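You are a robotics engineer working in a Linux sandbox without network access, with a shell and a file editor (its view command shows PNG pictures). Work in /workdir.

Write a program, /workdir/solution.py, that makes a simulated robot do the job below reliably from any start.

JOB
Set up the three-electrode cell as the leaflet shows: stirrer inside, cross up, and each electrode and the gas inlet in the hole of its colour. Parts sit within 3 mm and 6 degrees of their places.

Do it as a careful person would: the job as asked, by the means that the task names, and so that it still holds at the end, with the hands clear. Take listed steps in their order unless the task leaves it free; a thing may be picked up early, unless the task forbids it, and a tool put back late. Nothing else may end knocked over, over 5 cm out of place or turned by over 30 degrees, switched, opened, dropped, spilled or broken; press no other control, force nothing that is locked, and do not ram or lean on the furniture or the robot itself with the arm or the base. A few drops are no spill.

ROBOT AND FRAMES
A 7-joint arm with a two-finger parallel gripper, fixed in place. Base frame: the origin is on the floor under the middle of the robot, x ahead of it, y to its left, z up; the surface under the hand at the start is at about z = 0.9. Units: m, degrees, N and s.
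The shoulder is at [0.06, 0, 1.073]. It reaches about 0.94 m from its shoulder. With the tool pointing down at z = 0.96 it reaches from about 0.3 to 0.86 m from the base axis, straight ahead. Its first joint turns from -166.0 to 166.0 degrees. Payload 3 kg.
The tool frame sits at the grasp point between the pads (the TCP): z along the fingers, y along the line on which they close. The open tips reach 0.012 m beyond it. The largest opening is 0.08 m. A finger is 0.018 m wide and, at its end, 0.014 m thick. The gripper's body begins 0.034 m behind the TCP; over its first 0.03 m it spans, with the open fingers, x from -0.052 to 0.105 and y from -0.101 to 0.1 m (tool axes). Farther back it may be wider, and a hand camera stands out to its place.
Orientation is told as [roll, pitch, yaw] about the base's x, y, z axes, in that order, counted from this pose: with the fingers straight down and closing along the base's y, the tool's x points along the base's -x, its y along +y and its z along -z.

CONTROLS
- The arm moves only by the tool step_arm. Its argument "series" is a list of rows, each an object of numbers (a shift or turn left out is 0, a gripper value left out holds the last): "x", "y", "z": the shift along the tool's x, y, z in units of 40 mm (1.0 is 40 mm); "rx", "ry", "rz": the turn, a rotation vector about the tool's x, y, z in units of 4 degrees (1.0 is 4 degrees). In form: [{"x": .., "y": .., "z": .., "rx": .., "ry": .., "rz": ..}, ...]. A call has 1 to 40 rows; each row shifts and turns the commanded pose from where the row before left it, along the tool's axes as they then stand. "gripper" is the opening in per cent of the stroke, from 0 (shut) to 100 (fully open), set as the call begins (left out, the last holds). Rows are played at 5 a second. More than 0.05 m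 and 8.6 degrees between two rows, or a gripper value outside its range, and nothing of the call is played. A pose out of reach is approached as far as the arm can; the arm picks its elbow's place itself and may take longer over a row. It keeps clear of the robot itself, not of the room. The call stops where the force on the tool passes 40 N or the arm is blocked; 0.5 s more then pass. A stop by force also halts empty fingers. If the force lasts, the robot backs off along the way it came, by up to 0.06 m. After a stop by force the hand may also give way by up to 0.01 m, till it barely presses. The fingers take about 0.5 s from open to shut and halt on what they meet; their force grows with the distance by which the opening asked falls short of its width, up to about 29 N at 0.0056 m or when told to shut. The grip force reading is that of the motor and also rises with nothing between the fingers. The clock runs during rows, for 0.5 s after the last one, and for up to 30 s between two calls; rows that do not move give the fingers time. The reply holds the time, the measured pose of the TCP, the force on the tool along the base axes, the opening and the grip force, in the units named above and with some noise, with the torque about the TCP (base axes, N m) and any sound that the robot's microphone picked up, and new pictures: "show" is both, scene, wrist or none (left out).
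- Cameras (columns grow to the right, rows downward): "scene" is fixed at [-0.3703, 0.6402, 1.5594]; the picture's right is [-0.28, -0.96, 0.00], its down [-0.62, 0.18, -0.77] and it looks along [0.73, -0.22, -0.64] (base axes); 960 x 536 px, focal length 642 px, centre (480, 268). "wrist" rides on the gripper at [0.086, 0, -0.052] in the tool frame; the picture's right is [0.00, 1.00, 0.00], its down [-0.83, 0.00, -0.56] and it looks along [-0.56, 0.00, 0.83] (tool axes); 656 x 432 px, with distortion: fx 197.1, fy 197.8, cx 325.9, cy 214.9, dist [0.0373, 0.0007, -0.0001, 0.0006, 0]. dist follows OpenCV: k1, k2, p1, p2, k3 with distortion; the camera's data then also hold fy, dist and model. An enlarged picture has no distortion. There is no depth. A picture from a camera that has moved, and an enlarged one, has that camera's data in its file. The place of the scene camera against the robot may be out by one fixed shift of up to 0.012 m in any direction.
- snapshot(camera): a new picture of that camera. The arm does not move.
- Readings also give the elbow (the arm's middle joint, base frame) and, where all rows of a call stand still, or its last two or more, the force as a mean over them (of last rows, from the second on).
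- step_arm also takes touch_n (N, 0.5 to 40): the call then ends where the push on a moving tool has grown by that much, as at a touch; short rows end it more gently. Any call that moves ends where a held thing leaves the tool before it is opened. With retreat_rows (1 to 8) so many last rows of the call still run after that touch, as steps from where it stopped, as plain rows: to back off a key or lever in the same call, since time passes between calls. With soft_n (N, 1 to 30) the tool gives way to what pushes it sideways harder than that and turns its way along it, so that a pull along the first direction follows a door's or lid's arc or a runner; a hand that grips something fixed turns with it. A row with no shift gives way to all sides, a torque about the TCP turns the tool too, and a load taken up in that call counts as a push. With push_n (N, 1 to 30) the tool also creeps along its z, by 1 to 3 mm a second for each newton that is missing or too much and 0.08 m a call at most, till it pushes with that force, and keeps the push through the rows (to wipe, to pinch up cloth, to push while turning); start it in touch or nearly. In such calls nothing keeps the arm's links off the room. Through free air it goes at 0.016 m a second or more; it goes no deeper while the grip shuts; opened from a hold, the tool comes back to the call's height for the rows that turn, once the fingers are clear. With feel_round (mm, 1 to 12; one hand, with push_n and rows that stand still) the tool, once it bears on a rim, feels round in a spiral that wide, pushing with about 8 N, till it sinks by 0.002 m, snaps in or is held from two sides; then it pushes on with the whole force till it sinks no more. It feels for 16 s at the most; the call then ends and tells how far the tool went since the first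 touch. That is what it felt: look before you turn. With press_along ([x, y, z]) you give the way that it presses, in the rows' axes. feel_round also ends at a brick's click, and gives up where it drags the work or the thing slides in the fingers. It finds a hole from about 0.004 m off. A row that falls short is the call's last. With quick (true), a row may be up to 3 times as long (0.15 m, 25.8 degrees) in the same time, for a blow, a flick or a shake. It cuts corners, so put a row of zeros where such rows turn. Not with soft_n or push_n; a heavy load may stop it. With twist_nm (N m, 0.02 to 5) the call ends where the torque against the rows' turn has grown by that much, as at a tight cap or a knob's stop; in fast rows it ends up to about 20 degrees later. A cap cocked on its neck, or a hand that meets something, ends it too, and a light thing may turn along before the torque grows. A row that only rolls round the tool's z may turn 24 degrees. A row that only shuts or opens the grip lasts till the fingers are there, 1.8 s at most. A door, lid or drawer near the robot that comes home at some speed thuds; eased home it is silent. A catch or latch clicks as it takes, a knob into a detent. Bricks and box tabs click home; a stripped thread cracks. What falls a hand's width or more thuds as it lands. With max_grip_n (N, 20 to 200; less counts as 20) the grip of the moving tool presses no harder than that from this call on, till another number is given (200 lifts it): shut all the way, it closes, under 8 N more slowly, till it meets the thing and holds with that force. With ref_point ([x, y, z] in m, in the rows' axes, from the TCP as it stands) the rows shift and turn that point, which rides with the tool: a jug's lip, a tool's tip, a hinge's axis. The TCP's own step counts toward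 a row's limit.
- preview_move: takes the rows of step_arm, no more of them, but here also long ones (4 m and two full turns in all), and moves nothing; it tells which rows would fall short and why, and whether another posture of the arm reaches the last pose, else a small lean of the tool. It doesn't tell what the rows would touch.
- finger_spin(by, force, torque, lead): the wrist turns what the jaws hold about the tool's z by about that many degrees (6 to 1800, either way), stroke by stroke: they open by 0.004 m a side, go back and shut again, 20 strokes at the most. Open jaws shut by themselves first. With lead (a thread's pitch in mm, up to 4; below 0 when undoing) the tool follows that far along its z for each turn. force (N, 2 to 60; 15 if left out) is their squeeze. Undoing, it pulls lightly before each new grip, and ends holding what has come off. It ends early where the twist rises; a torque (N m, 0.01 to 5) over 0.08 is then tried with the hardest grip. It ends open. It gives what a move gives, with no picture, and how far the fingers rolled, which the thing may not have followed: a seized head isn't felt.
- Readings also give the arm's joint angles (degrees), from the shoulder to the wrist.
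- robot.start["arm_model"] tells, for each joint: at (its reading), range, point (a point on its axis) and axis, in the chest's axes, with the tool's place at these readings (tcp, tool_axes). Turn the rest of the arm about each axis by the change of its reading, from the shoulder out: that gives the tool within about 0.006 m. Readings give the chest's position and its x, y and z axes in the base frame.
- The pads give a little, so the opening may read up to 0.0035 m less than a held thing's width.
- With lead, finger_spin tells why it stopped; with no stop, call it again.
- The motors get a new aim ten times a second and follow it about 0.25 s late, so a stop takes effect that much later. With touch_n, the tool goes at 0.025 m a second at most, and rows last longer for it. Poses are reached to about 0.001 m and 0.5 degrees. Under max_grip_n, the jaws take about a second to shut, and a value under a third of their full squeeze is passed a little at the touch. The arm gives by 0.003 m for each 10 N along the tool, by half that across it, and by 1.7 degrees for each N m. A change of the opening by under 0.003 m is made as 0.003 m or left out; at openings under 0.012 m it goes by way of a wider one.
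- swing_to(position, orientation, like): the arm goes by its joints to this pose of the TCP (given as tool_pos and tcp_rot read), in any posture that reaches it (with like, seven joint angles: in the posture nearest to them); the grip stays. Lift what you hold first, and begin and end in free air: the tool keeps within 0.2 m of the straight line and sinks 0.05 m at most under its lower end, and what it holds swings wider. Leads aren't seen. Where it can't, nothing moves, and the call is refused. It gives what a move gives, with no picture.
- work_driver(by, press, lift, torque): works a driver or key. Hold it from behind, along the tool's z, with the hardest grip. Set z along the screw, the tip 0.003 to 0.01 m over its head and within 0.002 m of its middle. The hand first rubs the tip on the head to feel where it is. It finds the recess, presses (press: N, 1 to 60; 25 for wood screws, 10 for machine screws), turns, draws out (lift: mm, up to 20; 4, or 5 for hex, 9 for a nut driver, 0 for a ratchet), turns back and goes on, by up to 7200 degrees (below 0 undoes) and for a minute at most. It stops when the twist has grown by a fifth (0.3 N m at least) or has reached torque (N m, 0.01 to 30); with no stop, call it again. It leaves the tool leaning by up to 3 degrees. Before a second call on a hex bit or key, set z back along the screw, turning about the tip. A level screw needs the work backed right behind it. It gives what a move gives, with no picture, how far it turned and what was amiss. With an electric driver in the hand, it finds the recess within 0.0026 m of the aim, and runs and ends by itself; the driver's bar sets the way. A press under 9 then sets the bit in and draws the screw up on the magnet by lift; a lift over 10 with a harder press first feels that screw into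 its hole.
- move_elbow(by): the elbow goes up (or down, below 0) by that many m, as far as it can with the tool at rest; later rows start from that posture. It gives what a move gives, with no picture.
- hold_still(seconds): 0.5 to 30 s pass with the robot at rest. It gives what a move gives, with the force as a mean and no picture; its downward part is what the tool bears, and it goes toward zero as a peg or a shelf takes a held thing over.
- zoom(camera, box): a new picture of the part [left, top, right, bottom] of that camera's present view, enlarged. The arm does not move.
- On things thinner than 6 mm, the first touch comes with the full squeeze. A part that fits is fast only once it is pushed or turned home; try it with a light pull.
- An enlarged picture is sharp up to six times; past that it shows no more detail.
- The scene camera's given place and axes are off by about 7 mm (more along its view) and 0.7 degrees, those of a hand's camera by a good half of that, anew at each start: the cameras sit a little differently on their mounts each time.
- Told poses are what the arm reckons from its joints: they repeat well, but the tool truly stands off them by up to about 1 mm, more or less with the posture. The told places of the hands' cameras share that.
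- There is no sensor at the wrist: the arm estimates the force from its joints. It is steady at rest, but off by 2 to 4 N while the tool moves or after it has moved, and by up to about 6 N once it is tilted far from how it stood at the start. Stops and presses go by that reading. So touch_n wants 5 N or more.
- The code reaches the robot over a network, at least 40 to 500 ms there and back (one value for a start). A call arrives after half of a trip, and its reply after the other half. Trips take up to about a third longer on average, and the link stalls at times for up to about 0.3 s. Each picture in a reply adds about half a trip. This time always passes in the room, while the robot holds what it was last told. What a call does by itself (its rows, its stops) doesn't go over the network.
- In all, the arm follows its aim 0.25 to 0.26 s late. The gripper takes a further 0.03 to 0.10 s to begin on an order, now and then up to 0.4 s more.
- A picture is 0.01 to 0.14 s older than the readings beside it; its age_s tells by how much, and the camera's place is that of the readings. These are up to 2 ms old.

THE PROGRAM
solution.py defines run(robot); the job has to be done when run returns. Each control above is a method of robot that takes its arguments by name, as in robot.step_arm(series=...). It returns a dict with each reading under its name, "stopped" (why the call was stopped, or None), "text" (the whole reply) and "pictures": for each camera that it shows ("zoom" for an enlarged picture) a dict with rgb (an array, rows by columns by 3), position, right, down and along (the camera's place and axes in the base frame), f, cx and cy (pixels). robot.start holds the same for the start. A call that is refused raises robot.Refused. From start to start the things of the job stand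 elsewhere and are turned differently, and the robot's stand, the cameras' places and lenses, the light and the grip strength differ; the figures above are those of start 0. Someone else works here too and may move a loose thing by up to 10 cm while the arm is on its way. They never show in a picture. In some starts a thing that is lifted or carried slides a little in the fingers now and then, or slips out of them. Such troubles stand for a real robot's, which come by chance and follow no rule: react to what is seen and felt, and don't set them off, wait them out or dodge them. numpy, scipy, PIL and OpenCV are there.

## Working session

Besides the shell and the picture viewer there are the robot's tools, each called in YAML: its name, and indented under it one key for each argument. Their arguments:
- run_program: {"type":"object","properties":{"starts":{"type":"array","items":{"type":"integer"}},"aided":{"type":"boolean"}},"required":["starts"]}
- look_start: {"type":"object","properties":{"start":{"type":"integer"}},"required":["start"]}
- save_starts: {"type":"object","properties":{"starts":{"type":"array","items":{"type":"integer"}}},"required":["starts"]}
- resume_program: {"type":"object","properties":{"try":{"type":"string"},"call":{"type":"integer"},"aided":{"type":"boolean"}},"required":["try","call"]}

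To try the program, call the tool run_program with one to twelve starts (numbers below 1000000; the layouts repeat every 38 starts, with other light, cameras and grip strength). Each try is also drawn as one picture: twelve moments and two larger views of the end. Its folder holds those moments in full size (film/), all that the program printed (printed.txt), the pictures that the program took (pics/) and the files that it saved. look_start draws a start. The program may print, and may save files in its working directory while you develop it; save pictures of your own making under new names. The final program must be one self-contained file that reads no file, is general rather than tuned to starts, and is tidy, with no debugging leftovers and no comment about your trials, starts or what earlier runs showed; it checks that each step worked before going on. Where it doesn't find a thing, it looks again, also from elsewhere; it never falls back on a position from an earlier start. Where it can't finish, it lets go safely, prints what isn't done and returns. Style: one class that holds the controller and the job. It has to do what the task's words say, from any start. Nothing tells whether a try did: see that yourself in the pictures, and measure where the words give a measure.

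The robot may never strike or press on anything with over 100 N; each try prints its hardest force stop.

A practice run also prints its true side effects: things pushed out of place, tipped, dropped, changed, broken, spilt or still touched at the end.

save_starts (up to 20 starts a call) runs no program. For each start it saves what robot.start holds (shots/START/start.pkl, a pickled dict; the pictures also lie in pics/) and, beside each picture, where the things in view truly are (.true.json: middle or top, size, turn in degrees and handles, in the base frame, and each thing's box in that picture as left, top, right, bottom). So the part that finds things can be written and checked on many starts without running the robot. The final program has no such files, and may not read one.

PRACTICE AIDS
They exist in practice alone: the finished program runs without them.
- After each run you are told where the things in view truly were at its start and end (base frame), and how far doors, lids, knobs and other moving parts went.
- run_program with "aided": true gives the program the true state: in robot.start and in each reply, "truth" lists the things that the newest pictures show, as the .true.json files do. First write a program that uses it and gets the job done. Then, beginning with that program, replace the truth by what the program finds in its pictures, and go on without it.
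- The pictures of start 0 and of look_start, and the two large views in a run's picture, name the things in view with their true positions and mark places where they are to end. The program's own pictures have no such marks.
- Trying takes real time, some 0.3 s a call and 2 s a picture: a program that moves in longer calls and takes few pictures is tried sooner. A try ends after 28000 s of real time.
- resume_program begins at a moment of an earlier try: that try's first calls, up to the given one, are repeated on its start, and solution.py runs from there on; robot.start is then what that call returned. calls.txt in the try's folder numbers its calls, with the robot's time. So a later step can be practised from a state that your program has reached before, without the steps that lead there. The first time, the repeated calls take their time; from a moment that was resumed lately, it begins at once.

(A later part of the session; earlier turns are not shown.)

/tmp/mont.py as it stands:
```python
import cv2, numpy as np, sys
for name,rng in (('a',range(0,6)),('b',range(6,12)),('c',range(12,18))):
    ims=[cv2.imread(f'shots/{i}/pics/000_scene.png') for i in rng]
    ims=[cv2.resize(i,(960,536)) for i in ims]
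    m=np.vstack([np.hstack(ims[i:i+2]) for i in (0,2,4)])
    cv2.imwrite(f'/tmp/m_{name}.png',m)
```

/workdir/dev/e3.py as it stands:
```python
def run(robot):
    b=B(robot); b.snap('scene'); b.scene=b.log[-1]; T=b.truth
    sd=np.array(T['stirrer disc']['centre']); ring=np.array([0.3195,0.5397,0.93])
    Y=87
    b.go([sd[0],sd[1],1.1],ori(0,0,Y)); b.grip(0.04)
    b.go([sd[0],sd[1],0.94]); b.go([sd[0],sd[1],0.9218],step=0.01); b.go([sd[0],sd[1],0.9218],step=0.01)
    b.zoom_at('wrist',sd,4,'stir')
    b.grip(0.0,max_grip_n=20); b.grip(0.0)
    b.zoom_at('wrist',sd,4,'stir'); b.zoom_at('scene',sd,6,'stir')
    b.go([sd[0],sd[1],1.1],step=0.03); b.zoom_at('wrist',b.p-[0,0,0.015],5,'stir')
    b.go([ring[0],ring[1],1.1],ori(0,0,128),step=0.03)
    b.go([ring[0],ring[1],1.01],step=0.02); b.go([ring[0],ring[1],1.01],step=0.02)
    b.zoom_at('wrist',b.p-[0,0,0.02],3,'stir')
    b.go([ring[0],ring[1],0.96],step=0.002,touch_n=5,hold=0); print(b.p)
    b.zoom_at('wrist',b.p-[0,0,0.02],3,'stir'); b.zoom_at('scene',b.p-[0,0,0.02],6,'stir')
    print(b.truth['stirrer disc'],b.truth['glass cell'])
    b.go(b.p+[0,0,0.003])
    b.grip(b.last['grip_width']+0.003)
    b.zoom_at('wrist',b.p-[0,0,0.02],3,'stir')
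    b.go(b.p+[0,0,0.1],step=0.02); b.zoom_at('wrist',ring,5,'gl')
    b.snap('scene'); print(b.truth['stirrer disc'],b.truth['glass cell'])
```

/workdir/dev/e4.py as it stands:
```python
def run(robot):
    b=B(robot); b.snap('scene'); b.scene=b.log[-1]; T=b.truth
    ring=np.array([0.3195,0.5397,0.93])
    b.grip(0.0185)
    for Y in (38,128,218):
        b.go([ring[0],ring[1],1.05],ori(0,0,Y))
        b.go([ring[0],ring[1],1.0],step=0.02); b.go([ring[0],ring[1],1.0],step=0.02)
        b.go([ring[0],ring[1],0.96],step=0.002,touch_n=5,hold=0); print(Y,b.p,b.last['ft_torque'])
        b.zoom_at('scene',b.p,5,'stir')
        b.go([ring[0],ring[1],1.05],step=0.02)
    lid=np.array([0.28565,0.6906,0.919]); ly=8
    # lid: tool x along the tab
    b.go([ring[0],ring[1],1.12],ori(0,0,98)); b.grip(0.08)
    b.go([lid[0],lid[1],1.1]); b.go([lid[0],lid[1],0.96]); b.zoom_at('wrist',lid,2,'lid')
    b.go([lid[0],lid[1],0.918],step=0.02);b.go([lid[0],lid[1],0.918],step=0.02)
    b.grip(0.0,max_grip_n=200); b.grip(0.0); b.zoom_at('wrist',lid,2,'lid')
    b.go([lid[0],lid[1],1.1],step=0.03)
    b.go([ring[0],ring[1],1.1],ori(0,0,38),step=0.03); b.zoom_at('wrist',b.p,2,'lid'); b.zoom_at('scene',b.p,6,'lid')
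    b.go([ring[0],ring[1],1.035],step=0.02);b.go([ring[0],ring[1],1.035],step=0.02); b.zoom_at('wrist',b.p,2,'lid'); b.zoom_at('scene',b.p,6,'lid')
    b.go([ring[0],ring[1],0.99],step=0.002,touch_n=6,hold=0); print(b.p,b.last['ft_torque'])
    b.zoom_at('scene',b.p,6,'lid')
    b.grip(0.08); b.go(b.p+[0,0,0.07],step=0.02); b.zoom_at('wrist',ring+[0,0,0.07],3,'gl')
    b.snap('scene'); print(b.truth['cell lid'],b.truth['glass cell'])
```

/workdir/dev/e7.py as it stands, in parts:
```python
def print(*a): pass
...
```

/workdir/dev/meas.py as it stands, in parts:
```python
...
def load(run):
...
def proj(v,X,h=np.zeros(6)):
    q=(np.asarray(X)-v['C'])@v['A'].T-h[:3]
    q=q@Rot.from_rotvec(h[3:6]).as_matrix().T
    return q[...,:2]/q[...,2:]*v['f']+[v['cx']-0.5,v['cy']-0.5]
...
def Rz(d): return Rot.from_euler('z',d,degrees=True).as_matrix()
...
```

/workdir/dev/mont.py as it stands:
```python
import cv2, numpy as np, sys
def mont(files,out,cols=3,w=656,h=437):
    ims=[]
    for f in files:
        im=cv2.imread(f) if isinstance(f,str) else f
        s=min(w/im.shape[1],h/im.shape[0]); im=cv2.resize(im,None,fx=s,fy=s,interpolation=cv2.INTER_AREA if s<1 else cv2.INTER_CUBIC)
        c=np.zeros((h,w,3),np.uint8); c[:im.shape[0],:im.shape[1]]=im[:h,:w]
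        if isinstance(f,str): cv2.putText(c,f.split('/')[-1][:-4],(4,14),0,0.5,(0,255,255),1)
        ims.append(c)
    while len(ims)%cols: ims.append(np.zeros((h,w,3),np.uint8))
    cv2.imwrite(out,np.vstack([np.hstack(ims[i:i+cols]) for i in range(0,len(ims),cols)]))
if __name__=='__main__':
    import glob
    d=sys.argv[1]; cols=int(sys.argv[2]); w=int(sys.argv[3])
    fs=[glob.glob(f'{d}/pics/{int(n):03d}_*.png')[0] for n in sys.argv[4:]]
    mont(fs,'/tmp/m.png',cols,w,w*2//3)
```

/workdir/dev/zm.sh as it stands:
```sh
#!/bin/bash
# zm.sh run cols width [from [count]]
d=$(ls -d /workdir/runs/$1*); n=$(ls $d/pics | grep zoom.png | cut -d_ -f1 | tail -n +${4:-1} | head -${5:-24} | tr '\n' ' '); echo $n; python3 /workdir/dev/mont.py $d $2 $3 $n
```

View /tmp/m.png

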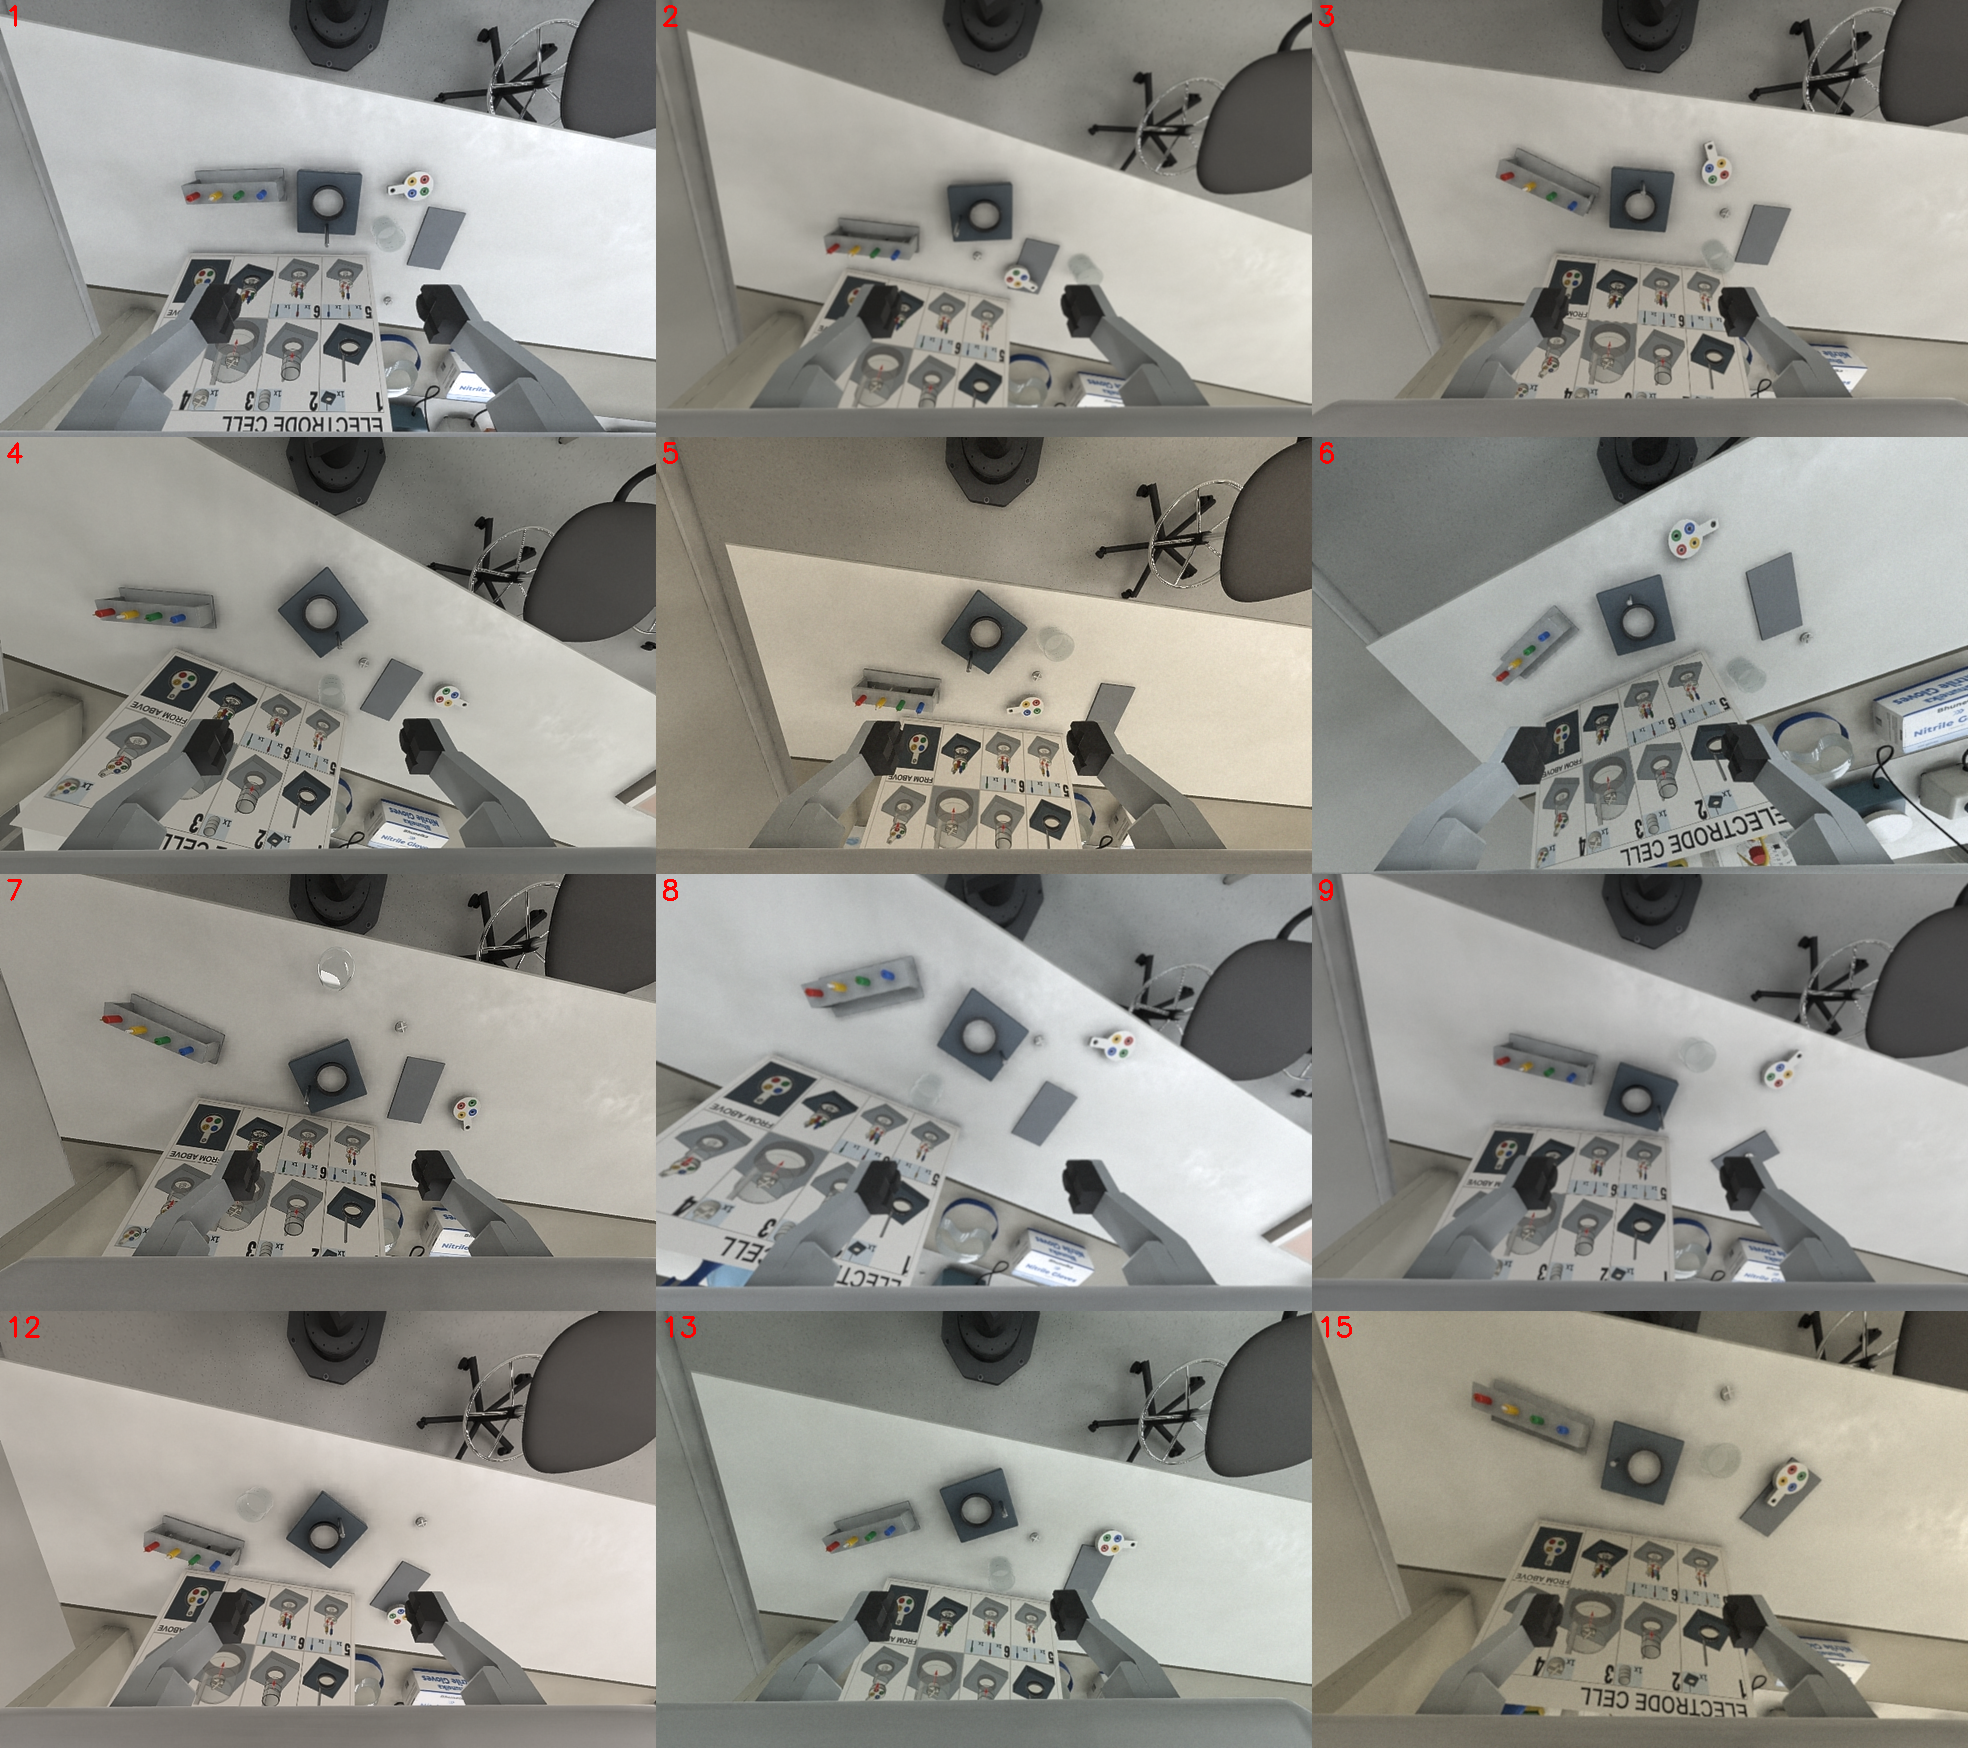

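```bash
cd /workdir; cat > /tmp/c.py <<'E'
import sys; sys.path.insert(0,'dev')
from meas import *
rows=[]
for name,half in (('glass cell',80),('stirrer disc',32)):
  ims=[]
  for k in (1,2,3,4,5,6,7,8,9,12,13,15):
    V=list(load(f'runs/010_start{k}').values())
    best=None
    for v in V[1:5]:
        c=V[0]['truth'].get(name) or V[-1]['truth'][name]
        uv=proj(v,c['centre']); m=min(uv[0],656-uv[0],uv[1],437-uv[1])
        if best is None or m>best[0]: best=(m,v,uv)
    m,v,uv=best
    im=cv2.getRectSubPix(v['rgb'],(2*half,2*half),tuple(map(float,uv)))
    im=cv2.resize(im,(320,320),interpolation=cv2.INTER_CUBIC).clip(0,255).astype(np.uint8)[:,:,::-1].copy()
    cv2.putText(im,str(k),(5,25),0,0.8,(0,0,255),2); ims.append(im)
  rows+= [np.hstack(ims[:6]),np.hstack(ims[6:])]
cv2.imwrite('/tmp/m.png',np.vstack(rows))
print(V[0]['truth'])
print({k:v for k,v in V[0].items() if k not in('rgb','sm','truth')})
E
python3 /tmp/c.py
```

```text
{'cell stand': {'name': 'cell stand', 'centre': [0.368, 0.429, 0.957], 'size': [0.124, 0.13, 0.114], 'yaw': -141.0, 'tilt': 0, 'foot_top_z': [0.9, 1.014]}, 'glass cell': {'name': 'glass cell', 'centre': [0.247, 0.502, 0.93], 'size': [0.058, 0.058, 0.06], 'yaw': -36.0, 'tilt': 0, 'foot_top_z': [0.9, 0.96]}, 'stirrer disc': {'name': 'stirrer disc', 'centre': [0.177, 0.419, 0.907], 'size': [0.022, 0.022, 0.013], 'yaw': -102.0, 'tilt': 0, 'foot_top_z': [0.9, 0.913]}, 'cell lid': {'name': 'cell lid', 'centre': [0.161, 0.622, 0.915], 'size': [0.059, 0.088, 0.019], 'yaw': -65.0, 'tilt': 0, 'foot_top_z': [0.906, 0.925]}, 'reference electrode': {'name': 'reference electrode', 'centre': [0.433, 0.311, 0.953], 'size': [0.012, 0.012, 0.078], 'yaw': -56.0, 'tilt': 0, 'foot_top_z': [0.914, 0.992]}, 'working electrode': {'name': 'working electrode',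 'centre': [0.455, 0.278, 0.953], 'size': [0.012, 0.012, 0.078], 'yaw': -56.0, 'tilt': 0, 'foot_top_z': [0.914, 0.992]}, 'gas inlet': {'name': 'gas inlet', 'centre': [0.478, 0.245, 0.954], 'size': [0.012, 0.012, 0.08], 'yaw': -56.0, 'tilt': 0, 'foot_top_z': [0.914, 0.994]}, 'counter electrode': {'name': 'counter electrode', 'centre': [0.5, 0.212, 0.953], 'size': [0.012, 0.012, 0.078], 'yaw': -56.0, 'tilt': 0, 'foot_top_z': [0.914, 0.992]}, 'electrode cell leaflet': {'name': 'electrode cell leaflet', 'centre': [0.536, 0.607, 1.033], 'size': [0.42, 0.193, 0.265], 'yaw': -45.0, 'tilt': 0, 'foot_top_z': [0.9, 1.165]}, 'lid rest': {'name': 'lid rest', 'centre': [0.175, 0.655, 0.903], 'size': [0.084, 0.15, 0.006], 'yaw': -67.0, 'tilt': 0, 'foot_top_z': [0.9, 0.906]}, 'electrode holder': {'name': 'electrode holder', 'centre': [0.466, 0.262, 0.93], 'size': [0.176, 0.068, 0.06], 'yaw': -56.0, 'tilt': 0, 'foot_top_z': [0.9, 0.96]}}
{'position': array([0.3463, 0.3974, 1.3296]), 'right': array([-0.8128,  0.5825,  0.0025]), 'down': array([0.5398, 0.7515, 0.3795]), 'along': array([ 0.2192,  0.3097, -0.9252]), 'f': 208.6, 'cx': 326.9, 'cy': 217.4, 'age_s': 0.041, 'tag': 'wide', 'cam': 'wrist', 'p': array([0.3888, 0.4573, 1.2602]), 'R': array([[-0.56822306, -0.81369258, -0.12258444],
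       [-0.79661935,  0.58128541, -0.16584597],
       [ 0.20620419,  0.00341563, -0.97850302]]), 'file': 'runs/010_start15/pics/003_zoom.png', 'A': array([[-0.81279512,  0.58254439,  0.00247359],
       [ 0.53974209,  0.75146401,  0.37944738],
       [ 0.21918613,  0.30974808, -0.92521001]]), 'C': array([0.3463, 0.3974, 1.3296])}
```

View /tmp/m.png

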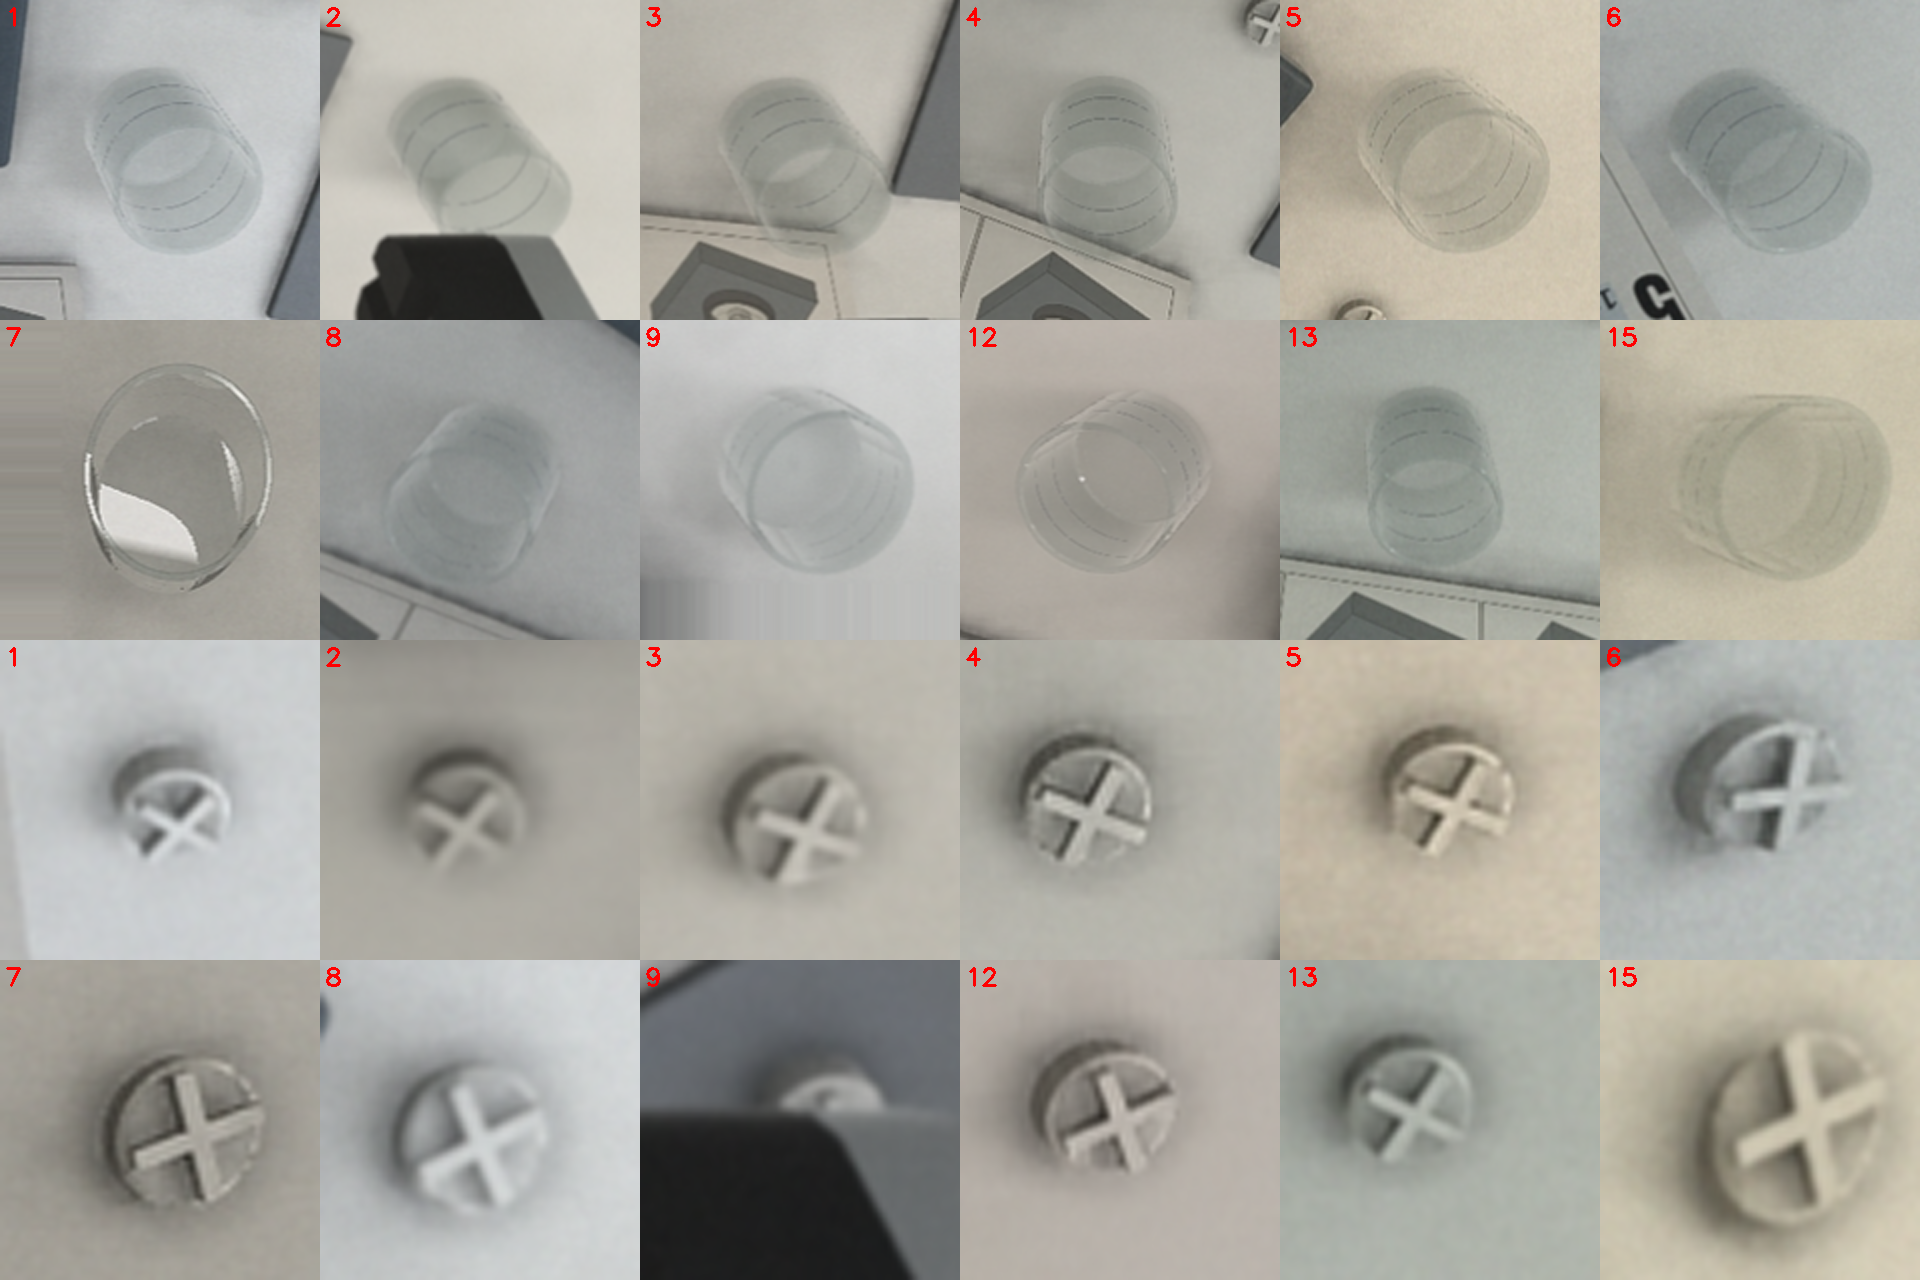

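```bash
cd /workdir; python3 - <<'E'
import sys; sys.path.insert(0,'dev')
from meas import *
for r in ('003','004','005','006','007'):
    V=load(f'runs/{r}_start0'); print(r,[(k,v['tag'],v['cam'][0]) for k,v in V.items()])
E
dev/zm.sh 007_start0 4 480 1 16
```

```text
003 [(3, 'lid', 'w'), (6, 'lid', 'w'), (8, 'lid', 'w'), (11, 'lid', 'w'), (13, 'stir', 'w'), (15, 'stir', 'w'), (18, 'stir', 'w'), (20, 'stir', 'w'), (24, 'glass', 'w'), (26, 'glass', 'w'), (29, 'glass', 'w'), (32, 'stand', 'w'), (35, 'stand', 'w'), (37, 'stand', 'w'), (40, 'holder', 'w'), (42, 'holder', 'w'), (45, 'holder', 'w'), (47, 'survey', 'w'), (48, 'survey', 's'), (50, 'fingers', 'w'), (51, 'fingers', 'w'), (53, 'hand', 's'), (56, 'hand', 's')]
004 [(6, 'stir', 'w'), (8, 'stir', 'w'), (10, 'stir', 'w'), (15, 'stir', 'w'), (19, 'gl', 'w'), (24, 'gl', 'w'), (26, 'gl', 'w'), (29, 'gl', 'w'), (31, 'gl', 'w'), (32, 'gl', 's'), (34, 'gl', 's'), (38, 'gl', 'w'), (39, '', 's')]
135 140 142 147 148 150 159 163 165 170 171 173 181 186 188 192Traceback (most recent call last):
  File "<stdin>", line 4, in <module>
  File "/workdir/dev/meas.py", line 8, in load
    assert len(fs)==len(log),(len(fs),len(log))
           ^^^^^^^^^^^^^^^^^
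AssertionError: (12, 11)
```

View /tmp/m.png

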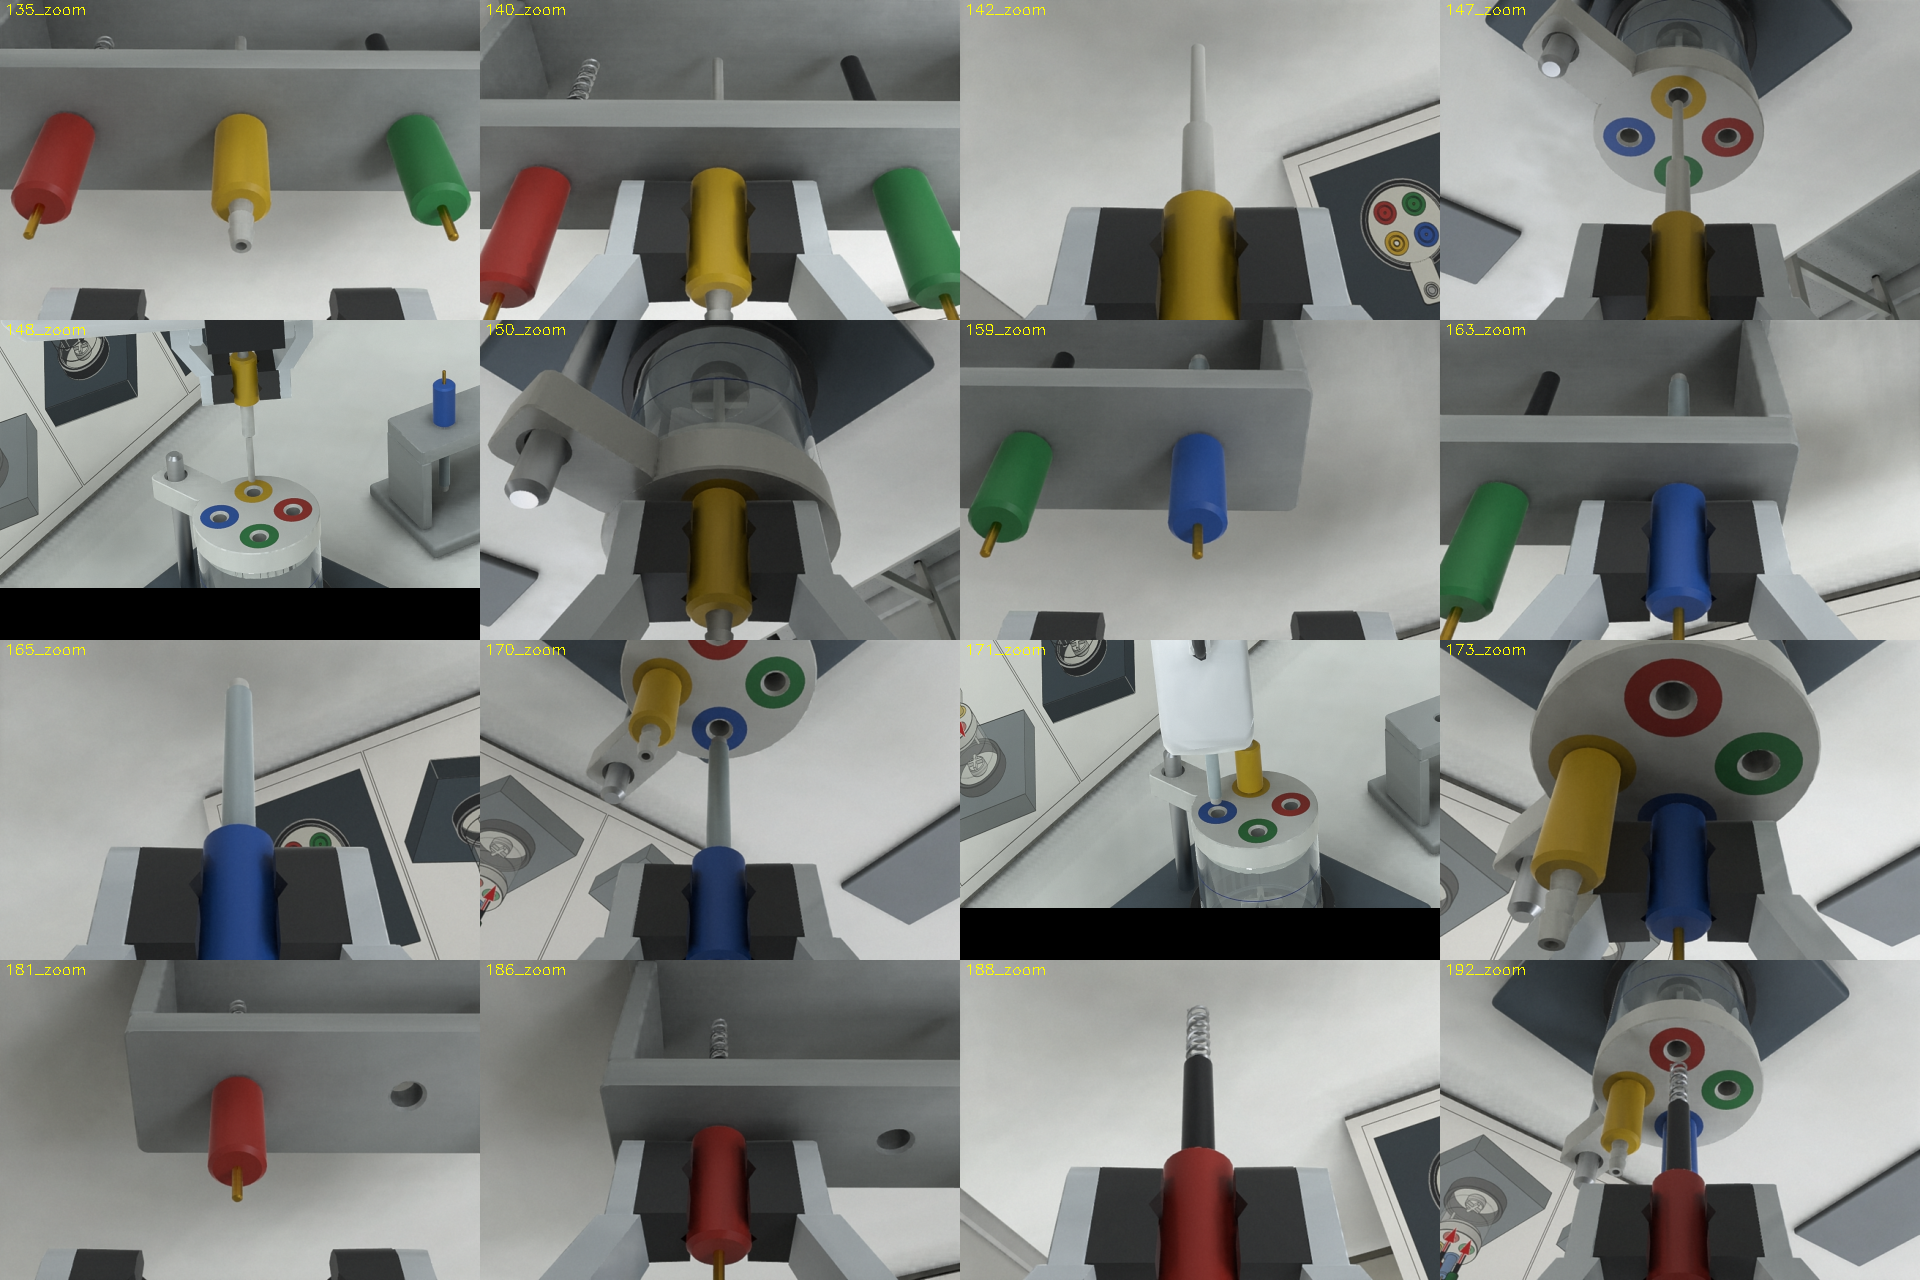

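```bash
cd /workdir; cat > /tmp/c.py <<'E'
import sys; sys.path.insert(0,'dev')
from meas import *
s=pickle.load(open('shots/3/start.pkl','rb')); print({k:(v if k!='pictures' else {c:{a:b for a,b in p.items() if a!='rgb'} for c,p in v.items()}) for k,v in s.items() if k not in('text','arm_model')})
ims=[]
for run in ('009_start0','009_start1','010_start8','010_start7'):
    v=list(load('runs/'+run).values())[0]; t=v['truth']['electrode cell leaflet']
    R=Rz(t['yaw']); o=np.array(t['centre']); o[2]=0.9; o=o+R@[0,-0.0965,0]
    a=np.radians(62)
    u,w=np.meshgrid(np.arange(-230,230),np.arange(320,-20,-1))
    X=o+(u[...,None]*R[:,0]+w[...,None]*(R@[0,np.cos(a),np.sin(a)]))/1000
    uv=proj(v,X).astype(np.float32)
    im=cv2.remap(v['rgb'],uv[...,0],uv[...,1],cv2.INTER_LINEAR)[:,:,::-1].astype(np.uint8).copy()
    cv2.rectangle(im,(20,20),(440,320),(0,0,255),1); ims.append(cv2.resize(im,None,fx=1.5,fy=1.5))
cv2.imwrite('/tmp/m.png',np.vstack([np.hstack(ims[:2]),np.hstack(ims[2:])]))
E
python3 /tmp/c.py
```

```text
{'stopped': None, 't': 0.0, 'tool_pos': [-0.0058, 0.4849, 1.2284], 'tcp_rot': [0.0, 0.0, 0.0], 'force': [0.0, 0.0, 0.0], 'ft_torque': [0.0, 0.0, 0.0], 'grip_width': 0.0799, 'finger_force': 0.0, 'joint angles': [46.1, -18.8, 43.7, 109.3, 12.9, 84.7, 87.0], 'elbow': [-0.0119, 0.007, 1.391], 'chest position': [0.0001, 0.0001, 1.0731], 'chest axes': [[1.0, 0.0, 0.0], [0.0, 1.0, 0.0], [0.0, 0.0, 1.0]], 'pictures': {'scene': {'position': array([ 0.4024, -0.0961,  1.6989]), 'right': array([0.988 , 0.1543, 0.    ]), 'down': array([ 0.1176, -0.7529, -0.6476]), 'along': array([-0.0999,  0.6398, -0.762 ]), 'f': 736.3, 'cx': 480.0, 'cy': 268.0, 'age_s': 0.033}, 'wrist': {'position': array([-0.092 ,  0.4846,  1.2812]), 'right': array([-1.0e-04,  1.0e+00, -1.7e-03]), 'down':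 array([0.8273, 0.0011, 0.5617]), 'along': array([ 0.5617, -0.0013, -0.8273]), 'f': 197.1, 'cx': 325.9, 'cy': 214.9, 'fy': 197.8, 'dist': array([ 0.0373,  0.0007, -0.0001,  0.0006,  0.    ]), 'model': 'radial', 'age_s': 0.053}}}
```

View /tmp/m.png

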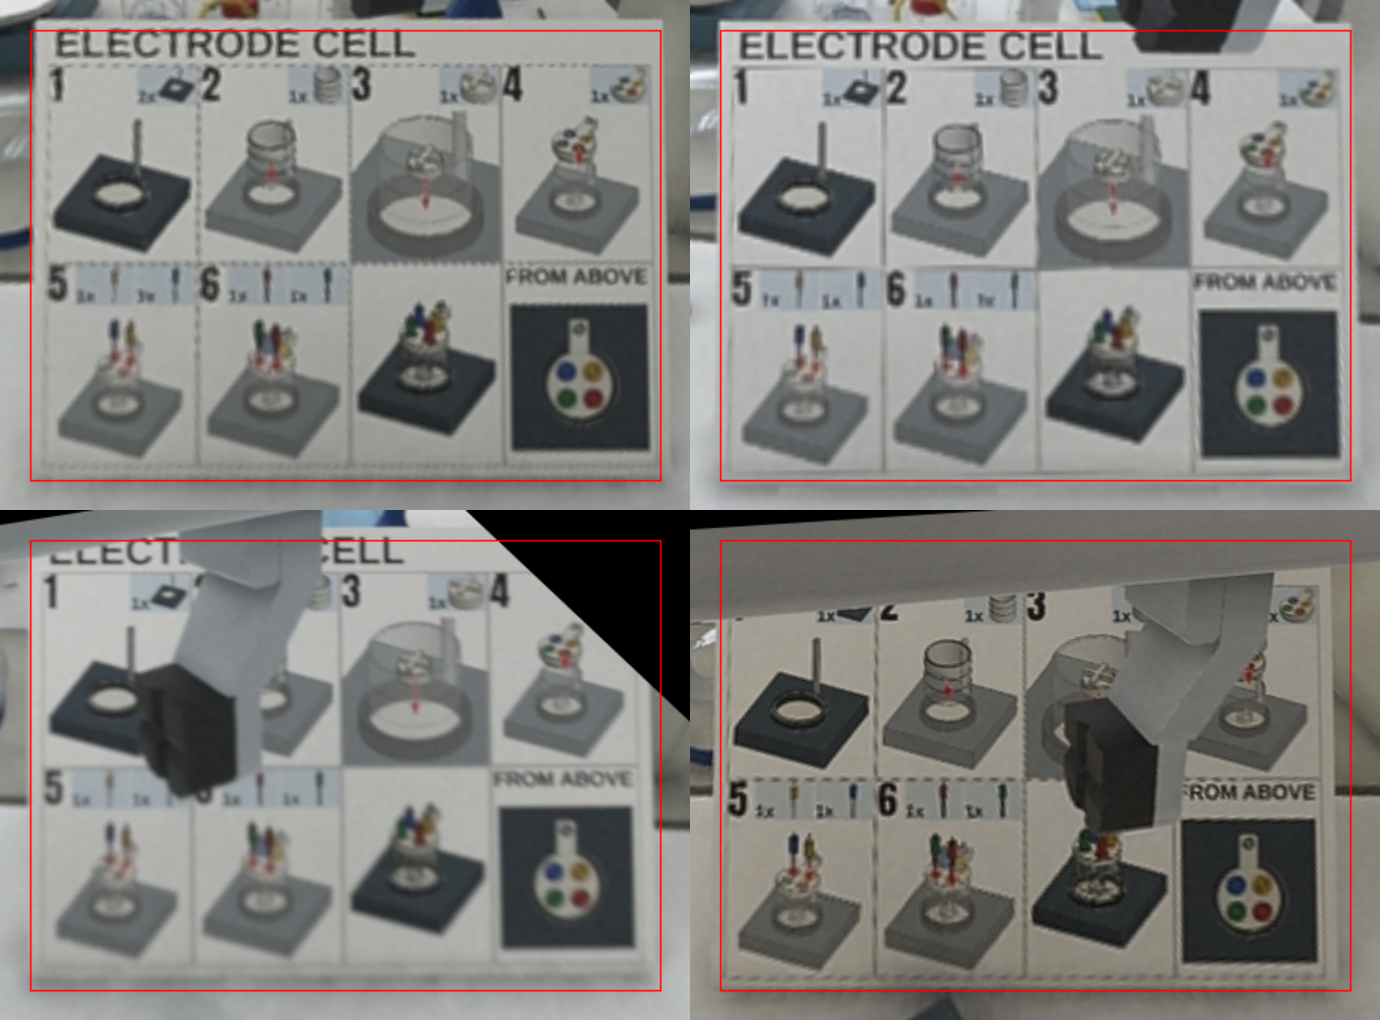

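```bash
cd /workdir; cat > /tmp/c.py <<'E'
import sys; sys.path.insert(0,'dev')
from meas import *
ims=[]
for run in ('009_start0','009_start1'):
    v=list(load('runs/'+run).values())[0]; t=v['truth']['electrode cell leaflet']
    R=Rz(t['yaw']); o=np.array(t['centre']); o[2]=0.9; o=o+R@[0,-0.0965,0]
    a=np.radians(62)
    u,w=np.meshgrid(np.arange(-210,210)+.5,np.arange(300,0,-1)-.5)
    X=o+(u[...,None]*R[:,0]+w[...,None]*(R@[0,np.cos(a),np.sin(a)]))/1000
    uv=proj(v,X).astype(np.float32)
    im=cv2.remap(v['rgb'],uv[...,0],uv[...,1],cv2.INTER_LINEAR).mean(2)
    im/=np.percentile(im,80); ims.append(im)
im=(ims[0]+ims[1])/2; im[:20]=ims[0][:20]
g=cv2.resize(cv2.GaussianBlur(im,(0,0),4),(21,15),interpolation=cv2.INTER_AREA)
for r in g: print('    "'+''.join(str(int(np.clip(round(x*9),0,9))) for x in r)+'",')
E
python3 /tmp/c.py
```

```text
    "878887777878899999999",
    "899987899778998789988",
    "999988999889987889888",
    "999899977998778998799",
    "985689966886666897699",
    "955538766675665786668",
    "843368655775776665568",
    "998798987886666788788",
    "788887888889999877778",
    "998898988989769844546",
    "998899966988557833535",
    "997788866885443634535",
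    "966568655573334734535",
    "865578655688757833335",
    "887788877778888777777",
```

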